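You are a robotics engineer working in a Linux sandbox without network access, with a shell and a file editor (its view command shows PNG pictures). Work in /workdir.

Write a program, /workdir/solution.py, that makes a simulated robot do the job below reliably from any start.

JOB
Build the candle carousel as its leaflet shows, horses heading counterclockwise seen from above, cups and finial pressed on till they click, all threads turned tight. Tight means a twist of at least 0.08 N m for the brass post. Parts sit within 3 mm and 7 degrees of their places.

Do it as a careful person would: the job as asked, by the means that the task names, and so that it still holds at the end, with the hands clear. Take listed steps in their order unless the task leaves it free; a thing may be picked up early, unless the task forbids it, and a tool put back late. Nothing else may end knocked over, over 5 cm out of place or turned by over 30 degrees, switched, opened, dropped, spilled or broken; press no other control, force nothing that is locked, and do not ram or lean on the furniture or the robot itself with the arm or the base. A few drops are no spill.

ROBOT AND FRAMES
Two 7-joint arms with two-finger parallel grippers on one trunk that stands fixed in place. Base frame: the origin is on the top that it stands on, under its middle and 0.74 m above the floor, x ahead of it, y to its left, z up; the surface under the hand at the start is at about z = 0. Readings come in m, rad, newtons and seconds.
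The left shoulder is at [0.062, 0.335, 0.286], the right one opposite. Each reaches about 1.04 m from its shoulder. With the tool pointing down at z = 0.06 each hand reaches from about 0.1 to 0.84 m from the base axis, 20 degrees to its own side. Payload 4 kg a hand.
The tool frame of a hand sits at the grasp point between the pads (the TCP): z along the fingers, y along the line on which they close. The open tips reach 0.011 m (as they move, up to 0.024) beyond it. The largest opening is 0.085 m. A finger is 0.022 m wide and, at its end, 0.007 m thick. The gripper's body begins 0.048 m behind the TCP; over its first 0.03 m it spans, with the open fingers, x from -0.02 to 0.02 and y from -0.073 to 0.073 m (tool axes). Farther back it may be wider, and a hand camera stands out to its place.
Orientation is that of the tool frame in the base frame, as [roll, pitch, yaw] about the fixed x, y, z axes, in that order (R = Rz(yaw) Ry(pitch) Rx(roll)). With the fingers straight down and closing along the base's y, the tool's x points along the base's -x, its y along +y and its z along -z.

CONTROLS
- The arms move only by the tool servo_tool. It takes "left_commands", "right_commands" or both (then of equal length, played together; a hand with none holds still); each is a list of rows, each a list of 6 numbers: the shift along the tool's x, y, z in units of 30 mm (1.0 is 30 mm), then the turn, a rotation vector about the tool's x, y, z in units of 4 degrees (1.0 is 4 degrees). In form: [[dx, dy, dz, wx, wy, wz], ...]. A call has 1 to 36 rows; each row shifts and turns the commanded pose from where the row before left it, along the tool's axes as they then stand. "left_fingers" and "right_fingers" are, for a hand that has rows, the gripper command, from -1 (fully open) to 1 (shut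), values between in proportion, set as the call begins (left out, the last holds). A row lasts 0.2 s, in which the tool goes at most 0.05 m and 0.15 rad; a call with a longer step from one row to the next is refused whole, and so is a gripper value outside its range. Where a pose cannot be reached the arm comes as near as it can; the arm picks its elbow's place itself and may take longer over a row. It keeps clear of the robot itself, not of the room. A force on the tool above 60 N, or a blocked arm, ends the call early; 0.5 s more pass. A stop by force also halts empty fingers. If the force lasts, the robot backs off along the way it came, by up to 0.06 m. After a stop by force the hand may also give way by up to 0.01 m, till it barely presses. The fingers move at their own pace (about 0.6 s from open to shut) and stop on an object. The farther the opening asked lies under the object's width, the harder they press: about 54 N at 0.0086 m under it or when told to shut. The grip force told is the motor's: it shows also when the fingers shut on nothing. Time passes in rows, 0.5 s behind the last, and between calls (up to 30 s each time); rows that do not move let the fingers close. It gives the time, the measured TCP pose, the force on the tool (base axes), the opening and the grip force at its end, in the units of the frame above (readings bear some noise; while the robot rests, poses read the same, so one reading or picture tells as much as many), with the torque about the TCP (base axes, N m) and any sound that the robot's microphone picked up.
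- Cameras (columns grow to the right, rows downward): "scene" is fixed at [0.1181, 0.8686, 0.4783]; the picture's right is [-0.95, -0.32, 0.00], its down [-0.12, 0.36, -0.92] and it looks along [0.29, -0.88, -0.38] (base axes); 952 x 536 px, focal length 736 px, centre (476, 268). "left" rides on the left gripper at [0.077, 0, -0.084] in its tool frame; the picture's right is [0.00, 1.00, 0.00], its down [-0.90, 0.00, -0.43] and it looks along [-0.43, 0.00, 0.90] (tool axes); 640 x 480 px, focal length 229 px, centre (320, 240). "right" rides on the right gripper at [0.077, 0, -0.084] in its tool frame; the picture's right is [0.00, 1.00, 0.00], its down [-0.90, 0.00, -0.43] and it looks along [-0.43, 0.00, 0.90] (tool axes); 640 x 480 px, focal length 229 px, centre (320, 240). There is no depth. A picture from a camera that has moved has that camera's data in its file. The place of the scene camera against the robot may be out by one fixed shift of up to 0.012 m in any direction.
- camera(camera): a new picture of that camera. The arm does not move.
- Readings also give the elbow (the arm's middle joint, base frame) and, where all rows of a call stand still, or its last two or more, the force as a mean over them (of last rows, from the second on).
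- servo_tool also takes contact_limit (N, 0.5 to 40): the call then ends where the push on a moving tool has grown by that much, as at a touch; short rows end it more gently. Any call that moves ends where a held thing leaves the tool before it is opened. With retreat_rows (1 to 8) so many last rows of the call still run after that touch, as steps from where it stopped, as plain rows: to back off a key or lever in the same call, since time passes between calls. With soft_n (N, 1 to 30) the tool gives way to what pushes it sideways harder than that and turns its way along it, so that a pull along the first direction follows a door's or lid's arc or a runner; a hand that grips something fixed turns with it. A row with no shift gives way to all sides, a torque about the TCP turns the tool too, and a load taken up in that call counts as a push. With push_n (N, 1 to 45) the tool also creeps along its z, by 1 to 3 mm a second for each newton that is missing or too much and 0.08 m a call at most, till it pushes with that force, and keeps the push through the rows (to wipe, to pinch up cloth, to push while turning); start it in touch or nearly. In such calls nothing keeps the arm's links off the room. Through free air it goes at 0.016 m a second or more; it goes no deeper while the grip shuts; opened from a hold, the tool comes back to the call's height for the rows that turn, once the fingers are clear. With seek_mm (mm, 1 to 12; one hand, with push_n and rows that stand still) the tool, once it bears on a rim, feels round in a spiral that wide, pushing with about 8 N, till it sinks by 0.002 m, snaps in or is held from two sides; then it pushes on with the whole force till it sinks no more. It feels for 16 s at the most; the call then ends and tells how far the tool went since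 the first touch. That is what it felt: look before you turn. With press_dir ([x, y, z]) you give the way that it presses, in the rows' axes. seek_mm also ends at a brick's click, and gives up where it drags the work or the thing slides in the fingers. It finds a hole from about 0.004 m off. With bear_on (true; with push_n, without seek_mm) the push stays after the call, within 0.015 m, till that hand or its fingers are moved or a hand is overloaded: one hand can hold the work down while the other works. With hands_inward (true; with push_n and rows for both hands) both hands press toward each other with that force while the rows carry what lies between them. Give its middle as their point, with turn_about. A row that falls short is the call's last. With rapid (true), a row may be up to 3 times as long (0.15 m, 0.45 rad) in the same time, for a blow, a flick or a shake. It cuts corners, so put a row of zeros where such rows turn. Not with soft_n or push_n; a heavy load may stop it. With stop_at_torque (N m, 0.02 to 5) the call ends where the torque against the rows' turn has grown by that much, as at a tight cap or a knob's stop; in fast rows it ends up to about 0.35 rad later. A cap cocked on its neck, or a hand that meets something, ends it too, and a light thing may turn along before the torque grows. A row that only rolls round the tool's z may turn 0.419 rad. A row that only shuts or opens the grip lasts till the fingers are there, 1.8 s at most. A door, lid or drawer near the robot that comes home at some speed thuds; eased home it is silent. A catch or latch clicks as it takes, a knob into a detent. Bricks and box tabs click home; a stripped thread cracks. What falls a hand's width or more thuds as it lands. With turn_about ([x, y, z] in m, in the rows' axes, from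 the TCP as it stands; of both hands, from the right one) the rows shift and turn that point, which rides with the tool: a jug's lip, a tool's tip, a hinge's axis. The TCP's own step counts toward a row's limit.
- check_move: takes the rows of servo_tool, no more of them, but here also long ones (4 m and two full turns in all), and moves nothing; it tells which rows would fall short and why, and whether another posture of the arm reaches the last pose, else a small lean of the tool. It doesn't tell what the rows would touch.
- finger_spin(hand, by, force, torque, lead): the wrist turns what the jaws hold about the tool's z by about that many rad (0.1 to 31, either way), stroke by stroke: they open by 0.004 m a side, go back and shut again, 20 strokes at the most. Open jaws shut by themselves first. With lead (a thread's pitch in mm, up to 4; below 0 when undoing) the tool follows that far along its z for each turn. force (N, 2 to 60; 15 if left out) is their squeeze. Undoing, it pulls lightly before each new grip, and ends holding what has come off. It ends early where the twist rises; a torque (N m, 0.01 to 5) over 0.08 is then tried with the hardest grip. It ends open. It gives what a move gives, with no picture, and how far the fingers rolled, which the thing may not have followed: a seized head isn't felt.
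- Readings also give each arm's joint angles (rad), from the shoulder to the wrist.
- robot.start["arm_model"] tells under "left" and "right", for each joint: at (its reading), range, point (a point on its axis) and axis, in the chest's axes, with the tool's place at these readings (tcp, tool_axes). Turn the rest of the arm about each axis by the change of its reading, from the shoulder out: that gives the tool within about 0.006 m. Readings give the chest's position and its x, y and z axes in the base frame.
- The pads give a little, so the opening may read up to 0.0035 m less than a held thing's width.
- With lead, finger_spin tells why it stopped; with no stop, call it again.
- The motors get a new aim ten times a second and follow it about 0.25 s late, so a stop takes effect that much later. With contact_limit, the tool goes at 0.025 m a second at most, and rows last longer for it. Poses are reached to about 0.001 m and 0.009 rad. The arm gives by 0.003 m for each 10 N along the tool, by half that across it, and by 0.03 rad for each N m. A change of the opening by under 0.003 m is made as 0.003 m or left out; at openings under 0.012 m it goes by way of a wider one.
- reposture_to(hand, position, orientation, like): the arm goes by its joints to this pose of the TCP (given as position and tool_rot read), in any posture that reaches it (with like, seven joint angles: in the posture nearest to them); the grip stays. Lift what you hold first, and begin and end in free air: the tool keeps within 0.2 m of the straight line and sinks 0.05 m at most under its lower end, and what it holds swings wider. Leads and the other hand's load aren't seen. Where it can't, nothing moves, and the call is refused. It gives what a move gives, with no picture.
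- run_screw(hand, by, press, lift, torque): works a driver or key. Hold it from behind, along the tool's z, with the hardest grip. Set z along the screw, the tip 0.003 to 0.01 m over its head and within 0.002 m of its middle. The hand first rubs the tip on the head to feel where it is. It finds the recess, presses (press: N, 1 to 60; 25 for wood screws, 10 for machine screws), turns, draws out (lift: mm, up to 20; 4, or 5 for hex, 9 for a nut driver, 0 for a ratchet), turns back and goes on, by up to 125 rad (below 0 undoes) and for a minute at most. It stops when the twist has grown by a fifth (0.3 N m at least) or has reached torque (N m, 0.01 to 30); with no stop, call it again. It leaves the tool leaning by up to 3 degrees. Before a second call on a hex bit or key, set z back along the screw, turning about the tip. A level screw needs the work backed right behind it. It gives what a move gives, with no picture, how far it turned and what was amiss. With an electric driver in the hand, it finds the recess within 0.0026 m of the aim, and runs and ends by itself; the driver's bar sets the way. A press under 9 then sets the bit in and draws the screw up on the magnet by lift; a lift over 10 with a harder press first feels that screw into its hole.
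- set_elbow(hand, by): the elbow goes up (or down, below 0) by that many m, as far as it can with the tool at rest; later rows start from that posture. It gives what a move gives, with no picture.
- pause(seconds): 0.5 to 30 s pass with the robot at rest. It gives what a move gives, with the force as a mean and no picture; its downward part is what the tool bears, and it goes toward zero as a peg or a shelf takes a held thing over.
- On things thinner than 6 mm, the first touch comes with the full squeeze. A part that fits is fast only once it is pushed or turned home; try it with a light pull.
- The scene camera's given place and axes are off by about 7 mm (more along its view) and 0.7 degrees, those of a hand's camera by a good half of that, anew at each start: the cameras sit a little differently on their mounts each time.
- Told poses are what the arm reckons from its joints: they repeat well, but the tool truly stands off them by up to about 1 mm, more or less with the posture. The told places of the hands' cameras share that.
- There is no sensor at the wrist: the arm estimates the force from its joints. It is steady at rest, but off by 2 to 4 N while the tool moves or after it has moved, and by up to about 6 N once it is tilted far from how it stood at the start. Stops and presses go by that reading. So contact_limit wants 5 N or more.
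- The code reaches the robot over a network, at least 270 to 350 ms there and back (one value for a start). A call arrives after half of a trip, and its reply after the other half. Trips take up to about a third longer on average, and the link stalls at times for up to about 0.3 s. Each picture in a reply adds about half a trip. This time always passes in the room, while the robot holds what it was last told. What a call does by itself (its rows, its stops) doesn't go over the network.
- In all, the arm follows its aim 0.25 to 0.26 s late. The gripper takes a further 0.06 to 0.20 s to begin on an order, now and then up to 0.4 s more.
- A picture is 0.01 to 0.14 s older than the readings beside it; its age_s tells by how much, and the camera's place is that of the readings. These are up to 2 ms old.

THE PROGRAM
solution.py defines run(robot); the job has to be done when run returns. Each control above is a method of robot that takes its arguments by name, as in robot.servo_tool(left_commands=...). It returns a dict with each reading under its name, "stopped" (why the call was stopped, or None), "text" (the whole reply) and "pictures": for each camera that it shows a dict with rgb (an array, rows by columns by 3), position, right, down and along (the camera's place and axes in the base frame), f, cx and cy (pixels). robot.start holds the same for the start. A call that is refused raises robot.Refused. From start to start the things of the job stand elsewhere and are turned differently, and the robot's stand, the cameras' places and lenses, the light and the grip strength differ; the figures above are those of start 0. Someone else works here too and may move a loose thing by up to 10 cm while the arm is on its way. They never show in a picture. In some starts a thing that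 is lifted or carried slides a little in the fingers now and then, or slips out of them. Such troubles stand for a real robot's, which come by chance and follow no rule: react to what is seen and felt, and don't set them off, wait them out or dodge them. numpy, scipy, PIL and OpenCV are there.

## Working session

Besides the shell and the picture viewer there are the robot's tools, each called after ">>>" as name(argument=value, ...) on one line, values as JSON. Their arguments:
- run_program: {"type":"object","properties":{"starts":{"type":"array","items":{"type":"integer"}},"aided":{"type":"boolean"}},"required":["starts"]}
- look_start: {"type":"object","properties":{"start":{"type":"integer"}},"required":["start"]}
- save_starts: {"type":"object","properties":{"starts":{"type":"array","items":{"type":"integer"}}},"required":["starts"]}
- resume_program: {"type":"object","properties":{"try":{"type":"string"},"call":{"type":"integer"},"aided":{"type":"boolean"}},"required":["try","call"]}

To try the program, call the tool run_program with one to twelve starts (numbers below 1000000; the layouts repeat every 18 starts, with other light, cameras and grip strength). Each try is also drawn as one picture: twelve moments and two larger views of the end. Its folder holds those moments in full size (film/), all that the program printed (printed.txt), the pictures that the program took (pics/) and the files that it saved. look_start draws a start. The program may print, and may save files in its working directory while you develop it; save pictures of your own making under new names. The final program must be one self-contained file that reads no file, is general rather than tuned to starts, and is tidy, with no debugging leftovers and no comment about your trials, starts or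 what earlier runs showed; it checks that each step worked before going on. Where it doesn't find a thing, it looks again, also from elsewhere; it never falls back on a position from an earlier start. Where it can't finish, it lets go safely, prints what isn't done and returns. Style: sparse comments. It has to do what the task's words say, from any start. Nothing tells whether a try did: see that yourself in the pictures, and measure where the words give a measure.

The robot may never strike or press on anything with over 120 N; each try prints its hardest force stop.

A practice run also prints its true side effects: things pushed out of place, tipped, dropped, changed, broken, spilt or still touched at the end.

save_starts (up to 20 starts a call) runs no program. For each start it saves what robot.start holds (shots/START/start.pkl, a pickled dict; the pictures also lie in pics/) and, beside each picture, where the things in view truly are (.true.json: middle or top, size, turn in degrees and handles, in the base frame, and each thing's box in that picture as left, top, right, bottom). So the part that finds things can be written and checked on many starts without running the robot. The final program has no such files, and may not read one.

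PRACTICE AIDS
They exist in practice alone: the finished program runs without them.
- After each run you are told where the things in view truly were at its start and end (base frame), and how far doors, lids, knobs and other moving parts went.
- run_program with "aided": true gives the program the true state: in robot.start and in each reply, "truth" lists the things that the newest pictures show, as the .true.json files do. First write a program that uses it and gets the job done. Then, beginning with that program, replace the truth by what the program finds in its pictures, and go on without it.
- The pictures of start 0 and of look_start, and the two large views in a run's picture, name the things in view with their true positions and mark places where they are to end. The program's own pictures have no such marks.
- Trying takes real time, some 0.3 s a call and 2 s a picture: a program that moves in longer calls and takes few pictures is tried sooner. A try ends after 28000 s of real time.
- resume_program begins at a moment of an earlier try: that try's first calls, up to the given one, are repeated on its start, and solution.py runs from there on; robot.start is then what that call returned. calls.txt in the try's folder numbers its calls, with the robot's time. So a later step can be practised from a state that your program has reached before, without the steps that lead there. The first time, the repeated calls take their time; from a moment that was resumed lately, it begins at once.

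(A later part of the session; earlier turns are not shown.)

View /workdir/runs/017_start2/film.png

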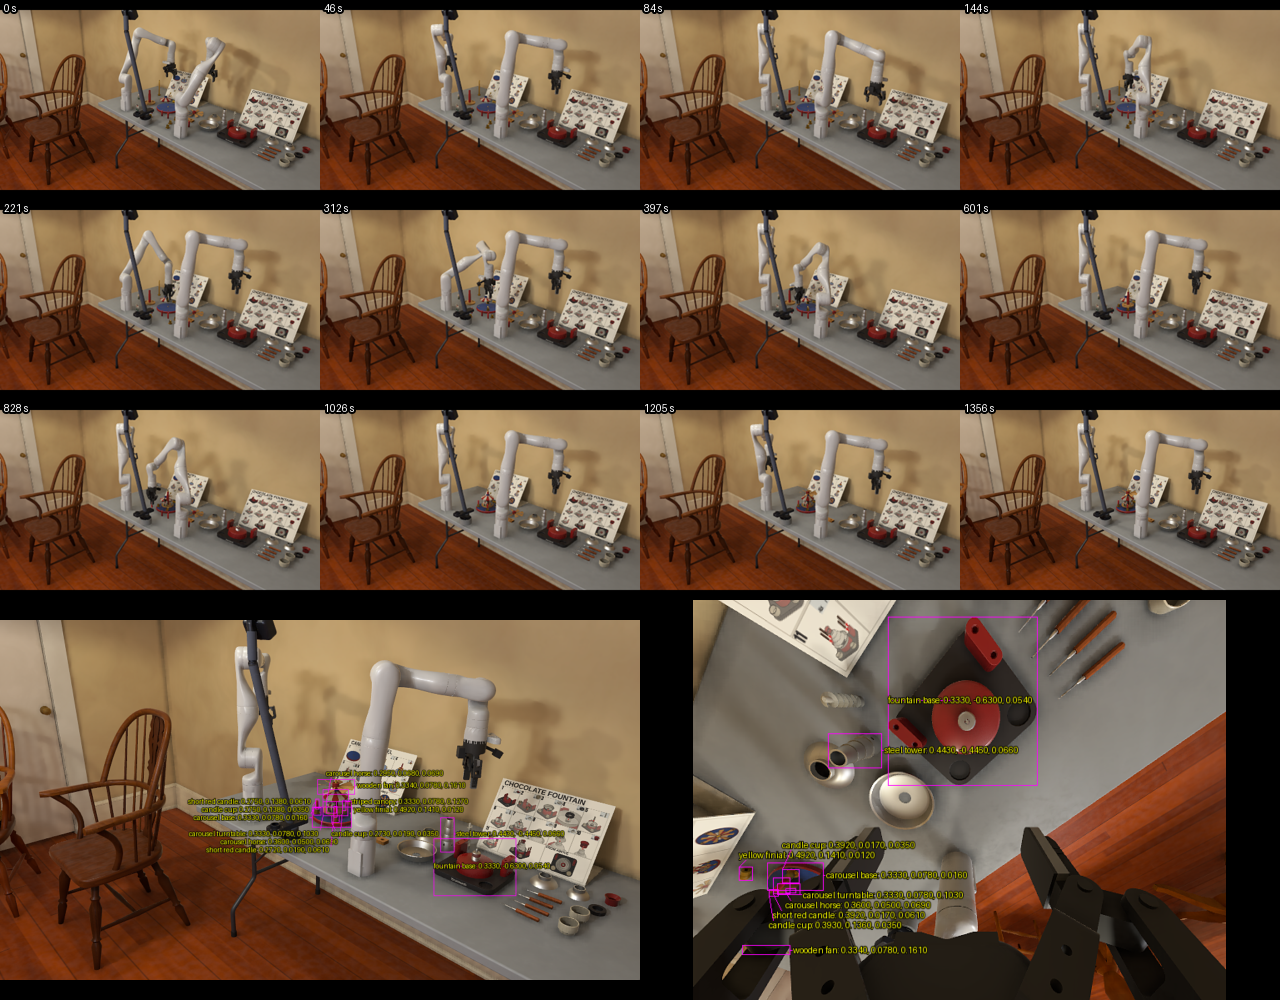

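```bash
cd /workdir; wc -l src/*.py exp/debug.py; cat src/a_geom.py src/b_shapes.py src/c_arm.py
```

```text
  155 src/a_geom.py
   92 src/b_shapes.py
  163 src/c_arm.py
  282 src/d_vision.py
  206 src/e_find.py
  177 src/f_plan.py
  132 src/g_scene.py
  236 src/h_task.py
   77 exp/debug.py
 1520 total
"""Builds the candle carousel: cups, post, turntable, horses, candles, canopy, fan, finial."""
import itertools
from collections import Counter, namedtuple

import cv2
import numpy as np
from scipy import ndimage
from scipy.optimize import least_squares
from scipy.spatial import ConvexHull
from scipy.spatial.distance import cdist
from scipy.spatial.transform import Rotation

PI = np.pi
UP = np.array([0.0, 0.0, 1.0])
rad = np.radians
norm = np.linalg.norm


class Trouble(Exception):
    """A step did not work."""


# ---------------------------------------------------------------- geometry

def frame(position=(0, 0, 0), turn=(0, 0, 0)):
    pose = np.eye(4)
    pose[:3, :3] = Rotation.from_rotvec(np.array(turn, float)).as_matrix()
    pose[:3, 3] = position
    return pose


def spin(angle):
    return frame(turn=(0, 0, angle))


def upright(position, yaw=0.0):
    return frame(position, (0, 0, yaw))


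def tool_pose(position, yaw, tilt=0.0):
    """Fingers down, camera toward yaw; a positive tilt points the fingers toward yaw, camera on top."""
    return upright(position, yaw) @ frame(turn=(0, -tilt, 0)) @ frame(turn=(PI, 0, 0))


def inverse(pose):
    return np.linalg.inv(pose)


def apply(pose, points):
    return np.asarray(points, float) @ pose[:3, :3].T + pose[:3, 3]


def shifted(pose, shift):
    out = pose.copy()
    out[:3, 3] += shift
    return out


def rotvec(pose):
    return Rotation.from_matrix(pose[:3, :3]).as_rotvec()


def wrap(angle):
    return (angle + PI) % (2 * PI) - PI


def heading(vector):
    return np.arctan2(vector[1], vector[0])


def lean(pose):
    return np.arccos(np.clip(pose[2, 2], -1, 1))


def swing(start, end):
    """Rotation vector of the shortest turn between two unit vectors."""
    axis = np.cross(start, end)
    return axis / max(norm(axis), 1e-9) * np.arctan2(norm(axis), np.dot(start, end))


def ring(radius, z, sides, centre=(0, 0)):
    a = np.arange(sides) * 2 * PI / sides
    return np.stack([centre[0] + radius * np.cos(a), centre[1] + radius * np.sin(a), np.full(sides, z)], 1)


def lathe(profile, sides=24, centre=(0, 0)):
    """Corners of a convex solid of revolution, from (radius, z) pairs."""
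    return np.vstack([ring(r, z, sides, centre) for r, z in profile])


def cylinder(radius, low, high, sides=24, centre=(0, 0)):
    return lathe([(radius, low), (radius, high)], sides, centre)


def box(x, y, z):
    return np.array(list(itertools.product(x, y, z)), float)


def slab(outline, half):
    """An outline in x, z, drawn out along y."""
    return np.array([(x, y, z) for x, z in outline for y in (-half, half)], float)


class Shape:
    """A union of coloured convex solids, each given by its corners."""

    def __init__(self, solids, scale=0.001):
        self.colours = [colour for colour, _ in solids]
        self.corners = [np.asarray(corners, float) * scale for _, corners in solids]
        self.hulls = [ConvexHull(corners) for corners in self.corners]
        planes = [np.unique(np.round(hull.equations, 7), axis=0) for hull in self.hulls]
        self.first = np.cumsum([0] + [len(p) for p in planes[:-1]])
        self.planes = np.vstack(planes).astype(np.float32)
        self.all_corners = np.vstack(self.corners)
        self.low, self.high = self.all_corners.min(0), self.all_corners.max(0)
        self.middle = (self.low + self.high) / 2
        self.radius = norm(self.all_corners - self.middle, axis=1).max()
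        self.skins = {}

    def distances(self, points):
        """Lower bound of the distance from each point to each solid."""
        offsets = points.astype(np.float32) @ self.planes[:, :3].T + self.planes[:, 3]
        return np.maximum.reduceat(offsets, self.first, axis=1)

    def clearance(self, pose, points, reach=0.03):
        local = (points - pose[:3, 3]) @ pose[:3, :3]
        local = local[((local > self.low - reach) & (local < self.high + reach)).all(1)]
        return min(reach, self.distances(local).min()) if len(local) else reach

    def cast(self, origin, rays):
        """Distance to, and number of, the first solid that each ray meets."""
        height = self.planes[:, :3] @ origin.astype(np.float32) + self.planes[:, 3]
        slope = rays.astype(np.float32) @ self.planes[:, :3].T
        slope[np.abs(slope) < 1e-9] = 1e-9
        t = -height / slope
        enter = np.maximum.reduceat(np.where(slope < 0, t, -np.inf), self.first, axis=1)
        leave = np.minimum.reduceat(np.where(slope > 0, t, np.inf), self.first, axis=1)
        enter[(enter >= leave) | (enter <= 0)] = np.inf
        return enter.min(1), enter.argmin(1)

    def skin(self, spacing):
        """Points over the outer surface."""
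        if spacing not in self.skins:
            points = []
            for hull in self.hulls:
                for a, b, c in hull.points[hull.simplices]:
                    n = int(np.ceil(max(norm(a - b), norm(b - c), norm(c - a)) / spacing * 1.5))
                    i, j = np.triu_indices(n + 1)
                    points.append(a + np.outer(i / n, b - a) + np.outer(1 - j / n, c - a))
            points = np.vstack(points)
            points = points[np.argsort(-norm(points - self.middle, axis=1))]
            points = points[np.unique(np.round(points / spacing), axis=0, return_index=True)[1]]
            self.skins[spacing] = points[self.distances(points).min(1) > -0.0005]
        return self.skins[spacing]


# ---------------------------------------------------------------- shapes, in mm

def tip_reach(opening):
    """How far the fingertips stand beyond the TCP, in m."""
    return 0.024 - 0.0572 + np.sqrt(0.0572 ** 2 - (opening / 2 - 0.006) ** 2)


def hand_shape(opening, made={}):
    gap = round(opening * 500)
    if gap not in made:
        tip = tip_reach(gap / 500) * 1000
        knuckle = (63 + gap * 0.24, -66 - gap * 0.55)

        def link(outline, half):
            return np.array([(x, y, z) for y, z in outline for x in (-half, half)])

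        finger = [box((-11, 11), (gap, gap + 7.5), (tip - 38, tip)),
                  box((-8.5, 8.5), (gap + 7, gap + 14.5), (tip - 40, tip - 6)),
                  link([(gap + 2, tip - 37), (gap + 17, tip - 36), (gap + 31, tip - 42), (gap + 31, tip - 52),
                        (gap + 2, tip - 48)], 13.5),
                  link([(gap + 1, tip - 42), (gap + 13, tip - 44), (20, -82), (7, -78)], 19),
                  link([(gap + 19, tip - 48), (gap + 31, tip - 46), (knuckle[0], knuckle[1] + 5),
                        (knuckle[0], knuckle[1] - 6), (30, -95)], 16)]
        body = [link([(-15, -48), (15, -48), (40, -80), (40, -102), (-40, -102), (-40, -80)], 17),
                cylinder(39, -165, -99, 12), cylinder(47, -350, -160, 12),
                slab([(62, -100), (87, -83), (101, -105), (78, -118)], 14),
                slab([(35, -108), (70, -97), (72, -108), (35, -122)], 8),
                box((30, 76), (-46, 46), (-167, -134)), box((-56, -28), (-22, 22), (-121, -82))]
        made[gap] = Shape([('black', s) for s in finger + [s * (1, -1, 1) for s in finger] + body])
    return made[gap]


MAST = Shape([('black', cylinder(52, 0, 50, 12)), ('black', cylinder(40, 50, 92, 12)),
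              ('black', box((-130, 66), (-27, 27), (88, 116))),
              ('black', np.vstack([ring(22, 100, 8), ring(22, 800, 8, (-210, 0))]))])
PEDESTAL = Shape([('white', cylinder(48, 0, 200, 12)), ('white', cylinder(70, 200, 335, 12))])
UPPER_ARM_AT_REST = Shape([('white', cylinder(65, 335, 750, 12))])

STUDS = [upright((0.084 * np.cos(a), 0.084 * np.sin(a), 0.022)) for a in rad([45, 135, 225, 315])]
POCKET_ANGLES = rad([30, 150, 270])


def canopy_sector(number):
    a = rad(30 * number + np.linspace(0, 30, 4))
    return np.vstack([np.c_[r * np.cos(a), r * np.sin(a), np.full(4, z)]
                      for r, z in ((58, 0), (58, 8), (14, 29.6), (14, 0))])


def fan_blade(number):
    flat = np.array([(x, y, z) for x, y in ((12, -2.4), (12, 2.4), (79.5, -14.5), (79.5, 15), (83.6, -11.5),
                                            (83.6, 12)) for z in (-1, 1)])
    return apply(spin(number * PI / 4) @ frame((0, 0, 8), (0.382, 0, 0)), flat)


BALL = np.linspace(-1.1, 1.5, 8)
SHAPES = {
    'base': Shape([('red', lathe([(105.7, 0), (105.7, 18.6), (102.5, 21.8)], 72)),
                   ('blue', cylinder(101.85, 21.7, 22, 72)), ('gold', cylinder(3.3, 22, 32, 12))]
                  + [('gold', cylinder(3, 22, 29.7, 12, stud[:2, 3] * 1000)) for stud in STUDS]),
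    'cup': Shape([('gold', lathe([(13, 0), (17, 3.8)])), ('gold', cylinder(10.4, 3.8, 26))]),
    'post': Shape([('gold', cylinder(13.7, 0, 14)), ('gold', cylinder(5.85, 14, 161.5, 16)),
                   ('gold', cylinder(3.4, 161.5, 172, 12))]),
    'turntable': Shape([('gold', cylinder(55.6, 0, 11.3, 48)), ('red', cylinder(12, 11.3, 96.5)),
                        ('red', cylinder(9.4, 96.5, 134))]
                       + [('shade', apply(spin(a), box((31.4, 46.8), (-17.6, 17.6), (10.3, 11.4))))
                          for a in POCKET_ANGLES]),
    'horse': Shape([('green', box((-17, 17), (-7, 7), (0, 9))), ('red', box((-7, 2), (-6.3, 6.3), (32, 40)))]
                   + [('white', slab(outline, 6)) for outline in (
                       [(-15.5, 9), (-10, 9), (-9, 29), (-16, 29)], [(5.5, 9), (11.3, 9), (11.3, 29), (5.5, 29)],
                       [(-16, 28), (14, 28), (14, 39), (-16, 39)], [(-22.5, 24), (-19.5, 24), (-16, 38), (-21, 37)],
                       [(11, 28), (17, 22), (20, 24), (20, 30), (14, 33)], [(2, 39), (14, 39), (14, 53), (9, 53)],
                       [(13, 47), (21, 42), (23.5, 45), (15, 54), (10, 57)])]),
    'candle': Shape([('red', lathe([(6.6, 0), (6.6, 47.7), (2.5, 51.6)]))]),
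    'canopy': Shape([(('red', 'white')[k % 2], canopy_sector(k)) for k in range(12)]
                    + [('blue', cylinder(14.3, 28, 42))]),
    'fan': Shape([('gold', fan_blade(k)) for k in range(8)] + [('red', cylinder(15.7, 0, 26))]),
    'finial': Shape([('gold', cylinder(10.7, 0, 16)),
                     ('gold', lathe(zip(12.35 * np.cos(BALL), 28 + 12.35 * np.sin(BALL))))]),
    'block': Shape([('gold', box((-90, 90), (-19, 19), (0, 16)))]),
}
COUNTS = {'base': 1, 'turntable': 1, 'canopy': 1, 'fan': 1, 'post': 1, 'finial': 1, 'cup': 4, 'candle': 4, 'horse': 3}
FOLDS = {'base': 4, 'turntable': 3, 'canopy': 6, 'fan': 8, 'horse': 1, 'block': 2}
FALLEN = {'cup': [(0, 106.5), (0, 180)], 'candle': [(0, 90)], 'post': [(0, 93.2)], 'turntable': [(0, 110.8)],
          'finial': [(0, 88)], 'horse': [(91, 0), (-91, 0)], 'canopy': [(0, 142), (0, 180)], 'fan': [(0, 176)]}


def resting(kind, tip=(0, 0)):
    """The part tipped by so many degrees about x and y, on the table with its middle over the origin."""
    pose = frame(turn=rad([*tip, 0]))
    middle = apply(pose, SHAPES[kind].middle) * any(tip)
    return shifted(pose, (-middle[0], -middle[1], -apply(pose, SHAPES[kind].all_corners)[:, 2].min()))


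# ---------------------------------------------------------------- arms

UPPER_ARM, FOREARM, WRIST = 0.4208, 0.3144, 0.3099
ROW_SHIFT, ROW_TURN, MOST_ROWS = 0.03, rad(4), 36


def tip_and_yaw(pose):
    tip = swing(-UP, pose[:3, 2])
    return tip, heading((frame(turn=-tip) @ pose)[:3, 0])


def tilt_of(pose):
    return PI - lean(pose)


def shares(count):
    count = int(np.ceil(max(count, 1)))
    return np.arange(1, count + 1) / count


def blend(start, end, step=0.03):
    """Poses along the straight line."""
    shift, turn = end[:3, 3] - start[:3, 3], rotvec(end @ inverse(start))
    return [frame(start[:3, 3] + s * shift, s * turn) @ frame(turn=rotvec(start))
            for s in shares(max(norm(shift) / step, norm(turn) / 0.12))]


def rows_through(start, poses):
    steps = [inverse(a) @ b for a, b in zip([start] + poses, poses)]
    return [np.r_[step[:3, 3] / ROW_SHIFT, rotvec(step) / ROW_TURN].tolist() for step in steps]


class Arm:
    def __init__(self, robot, side, readings):
        self.robot, self.side, self.readings = robot, side, readings
        self.sign = 1 if side == 'left' else -1
        model, chest = robot.start['arm_model'][side], np.array(robot.start['chest position'])
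        self.zero, self.limits = np.array(model['at']), np.array(model['range'])
        self.points, self.axes = np.array(model['point']) + chest, np.array(model['axis'])
        self.crosses = np.array([np.cross(np.eye(3), axis / norm(axis)) for axis in self.axes])
        self.tool = frame(model['tcp'] + chest, Rotation.from_matrix(np.transpose(model['tool_axes'])).as_rotvec())
        self.shoulder = np.r_[self.points[0, :2], chest[2]]
        self.home = tool_pose(self.shoulder + (0.25, 0.25 * self.sign, 0.07), rad(45) * self.sign)

    def reading(self, name):
        return np.array(self.readings[f'{self.side}_{name}'], float)

    @property
    def pose(self):
        return frame(self.reading('position'), Rotation.from_euler('xyz', self.reading('tool_rot')).as_rotvec())

    @property
    def joints(self):
        return self.reading('joint angles')

    @property
    def opening(self):
        return float(self.reading('width'))

    def chain(self, joints):
        """The tool's pose, and a point and the direction of each joint's axis."""
        angles = (joints - self.zero)[:, None, None]
        turns = np.eye(3) + np.sin(angles) * self.crosses + (1 - np.cos(angles)) * self.crosses @ self.crosses
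        links = np.tile(np.eye(4), (7, 1, 1))
        links[:, :3, :3], links[:, :3, 3] = turns, self.points - np.einsum('kij,kj->ki', turns, self.points)
        for k in range(1, 7):
            links[k] = links[k - 1] @ links[k]
        return (links[6] @ self.tool, np.einsum('kij,kj->ki', links[:, :3, :3], self.points) + links[:, :3, 3],
                np.einsum('kij,kj->ki', links[:, :3, :3], self.axes))

    def follow(self, joints, poses):
        """The joint angles that the arm will take along the poses; None near a limit or a singular posture."""
        track = [joints]
        margin = np.minimum(0.05, np.abs(self.limits - joints[:, None]) - 0.01)
        for pose in poses:
            for _ in range(2):
                tool, points, axes = self.chain(joints)
                jacobian = np.vstack([np.cross(axes, tool[:3, 3] - points).T, axes.T])
                turn = pose[:3, :3] @ tool[:3, :3].T
                miss = np.r_[pose[:3, 3] - tool[:3, 3], (turn - turn.T)[[2, 0, 1], [1, 2, 0]] / 2]
                joints = joints + jacobian.T @ np.linalg.solve(jacobian @ jacobian.T + 1e-5 * np.eye(6), miss)
            if (((self.limits - joints[:, None]) * (-1, 1) < margin).any() or joints[3] < min(0.3, track[0][3] - 0.05)
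                    or np.abs(joints - track[-1]).max() > 0.3):
                return None
            track.append(joints)
        return track[1:]

    def posture(self, poses):
        """For each pose the joint angles with the elbow up, and the room that they leave to the limits."""
        poses = np.reshape(poses, (-1, 4, 4))
        out = poses[:, :3, 3] - WRIST * poses[:, :3, 2] - self.shoulder
        span, azimuth = norm(out, axis=1), np.arctan2(out[:, 1], out[:, 0])
        bend = np.arccos(np.clip((span ** 2 - UPPER_ARM ** 2 - FOREARM ** 2) / (2 * UPPER_ARM * FOREARM), -1, 1))
        dip = np.arccos(out[:, 2] / span) + np.arctan2(UPPER_ARM * np.sin(bend), FOREARM + UPPER_ARM * np.cos(bend))
        m = Rotation.from_euler('ZY', np.stack([azimuth, dip], 1)).inv().as_matrix() @ poses[:, :3, :3]
        flip = np.where(m[:, 0, 2] < -np.abs(m[:, 1, 2]), -1, 1)
        twist, roll = np.arctan2(flip * m[:, 1, 2], flip * m[:, 0, 2]), np.arctan2(-flip * m[:, 2, 1], flip * m[:, 2, 0])
        pitch = flip * np.arccos(np.clip(m[:, 2, 2], -1, 1))
        room = np.min([(2.5 - bend) * 2, bend - 0.3, 2.3 - np.abs(azimuth), 2 - np.abs(pitch), 3 - np.abs(roll),
                       0.15 + np.maximum(pitch, 0), np.hypot(out[:, 0], out[:, 1]) * 5 - 0.5], axis=0)
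        return np.stack([-azimuth * self.sign, dip - bend, 0 * dip, bend, twist * self.sign, pitch,
                         roll * self.sign], 1), room

    def sweep(self, start, end, turns, step):
        """Poses that swing the wrist round the shoulder, with so many extra full turns of the hand."""
        ends = []
        for pose in (start, end):
            out = (pose[:3, 3] - WRIST * pose[:3, 2] - self.shoulder)[:2]
            tip, yaw = tip_and_yaw(spin(-heading(out)) @ pose)
            ends.append(np.array([heading(out), norm(out), pose[2, 3], tip[0], tip[1], yaw]))
        change = ends[1] - ends[0]
        change[5] = wrap(change[5]) + 2 * PI * turns
        radius = max(norm(pose[:2, 3] - self.shoulder[:2]) for pose in (start, end))
        way = norm([change[0] * radius, change[1], change[2]]) + WRIST * norm(change[3:5])
        poses = []
        for share in shares(max(way / step, (abs(change[0]) + norm(change[3:5]) + abs(change[5])) / 0.135)):
            azimuth, out, z, tip_x, tip_y, yaw = ends[0] + share * change
            pose = spin(azimuth) @ frame((out, 0, z), (tip_x, tip_y, 0)) @ tool_pose((0, 0, 0), yaw)
            poses.append(shifted(pose, (*(self.shoulder + WRIST * pose[:3, 2])[:2], 0)))
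        return poses

    def take(self, reply):
        self.readings.update({name: value for name, value in reply.items() if name.startswith(self.side)})
        return reply

    def servo(self, poses, opening=None, **options):
        """Runs through the poses; returns the last reply, early if a call was stopped."""
        if opening is not None:
            options[f'{self.side}_fingers'] = float(np.clip(1 - opening / 0.0425, -1, 1))
        for part in np.array_split(np.array(poses), -(-len(poses) // MOST_ROWS)):
            rows = rows_through(self.pose, list(part))
            if norm(rows[0][:3]) * ROW_SHIFT > 0.049 or norm(rows[0][3:]) * ROW_TURN > 0.149:
                raise Trouble('the arm fell short')
            reply = self.take(self.robot.servo_tool(**{f'{self.side}_commands': rows}, **options))
            if reply['stopped']:
                break
        return reply

    def line(self, goal, step=0.03, **options):
        return self.servo(blend(self.pose, goal, step), **options)

    def rise(self, height, step=0.02, **options):
        return self.line(shifted(self.pose, UP * height), step, **options)

    def stand(self, rows=3, **options):
        return self.servo([self.pose] * rows, **options)

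    def reaches(self, legs):
        """Asks the robot whether it can follow the legs of a way."""
        spacing = sum(map(len, legs)) / (MOST_ROWS - len(legs))
        poses = [leg[int(round(s * len(leg))) - 1] for leg in legs for s in shares(len(leg) / max(spacing, 1))]
        try:
            reply = self.robot.check_move(**{f'{self.side}_commands': rows_through(self.pose, poses)})
        except self.robot.Refused:
            return False
        return 'fall short' not in reply['text']

    def reposture(self, pose):
        angles = Rotation.from_matrix(pose[:3, :3]).as_euler('xyz')
        self.take(self.robot.reposture_to(hand=self.side, position=pose[:3, 3].tolist(), orientation=angles.tolist(),
                                          like=self.posture(pose)[0][0].tolist()))
```

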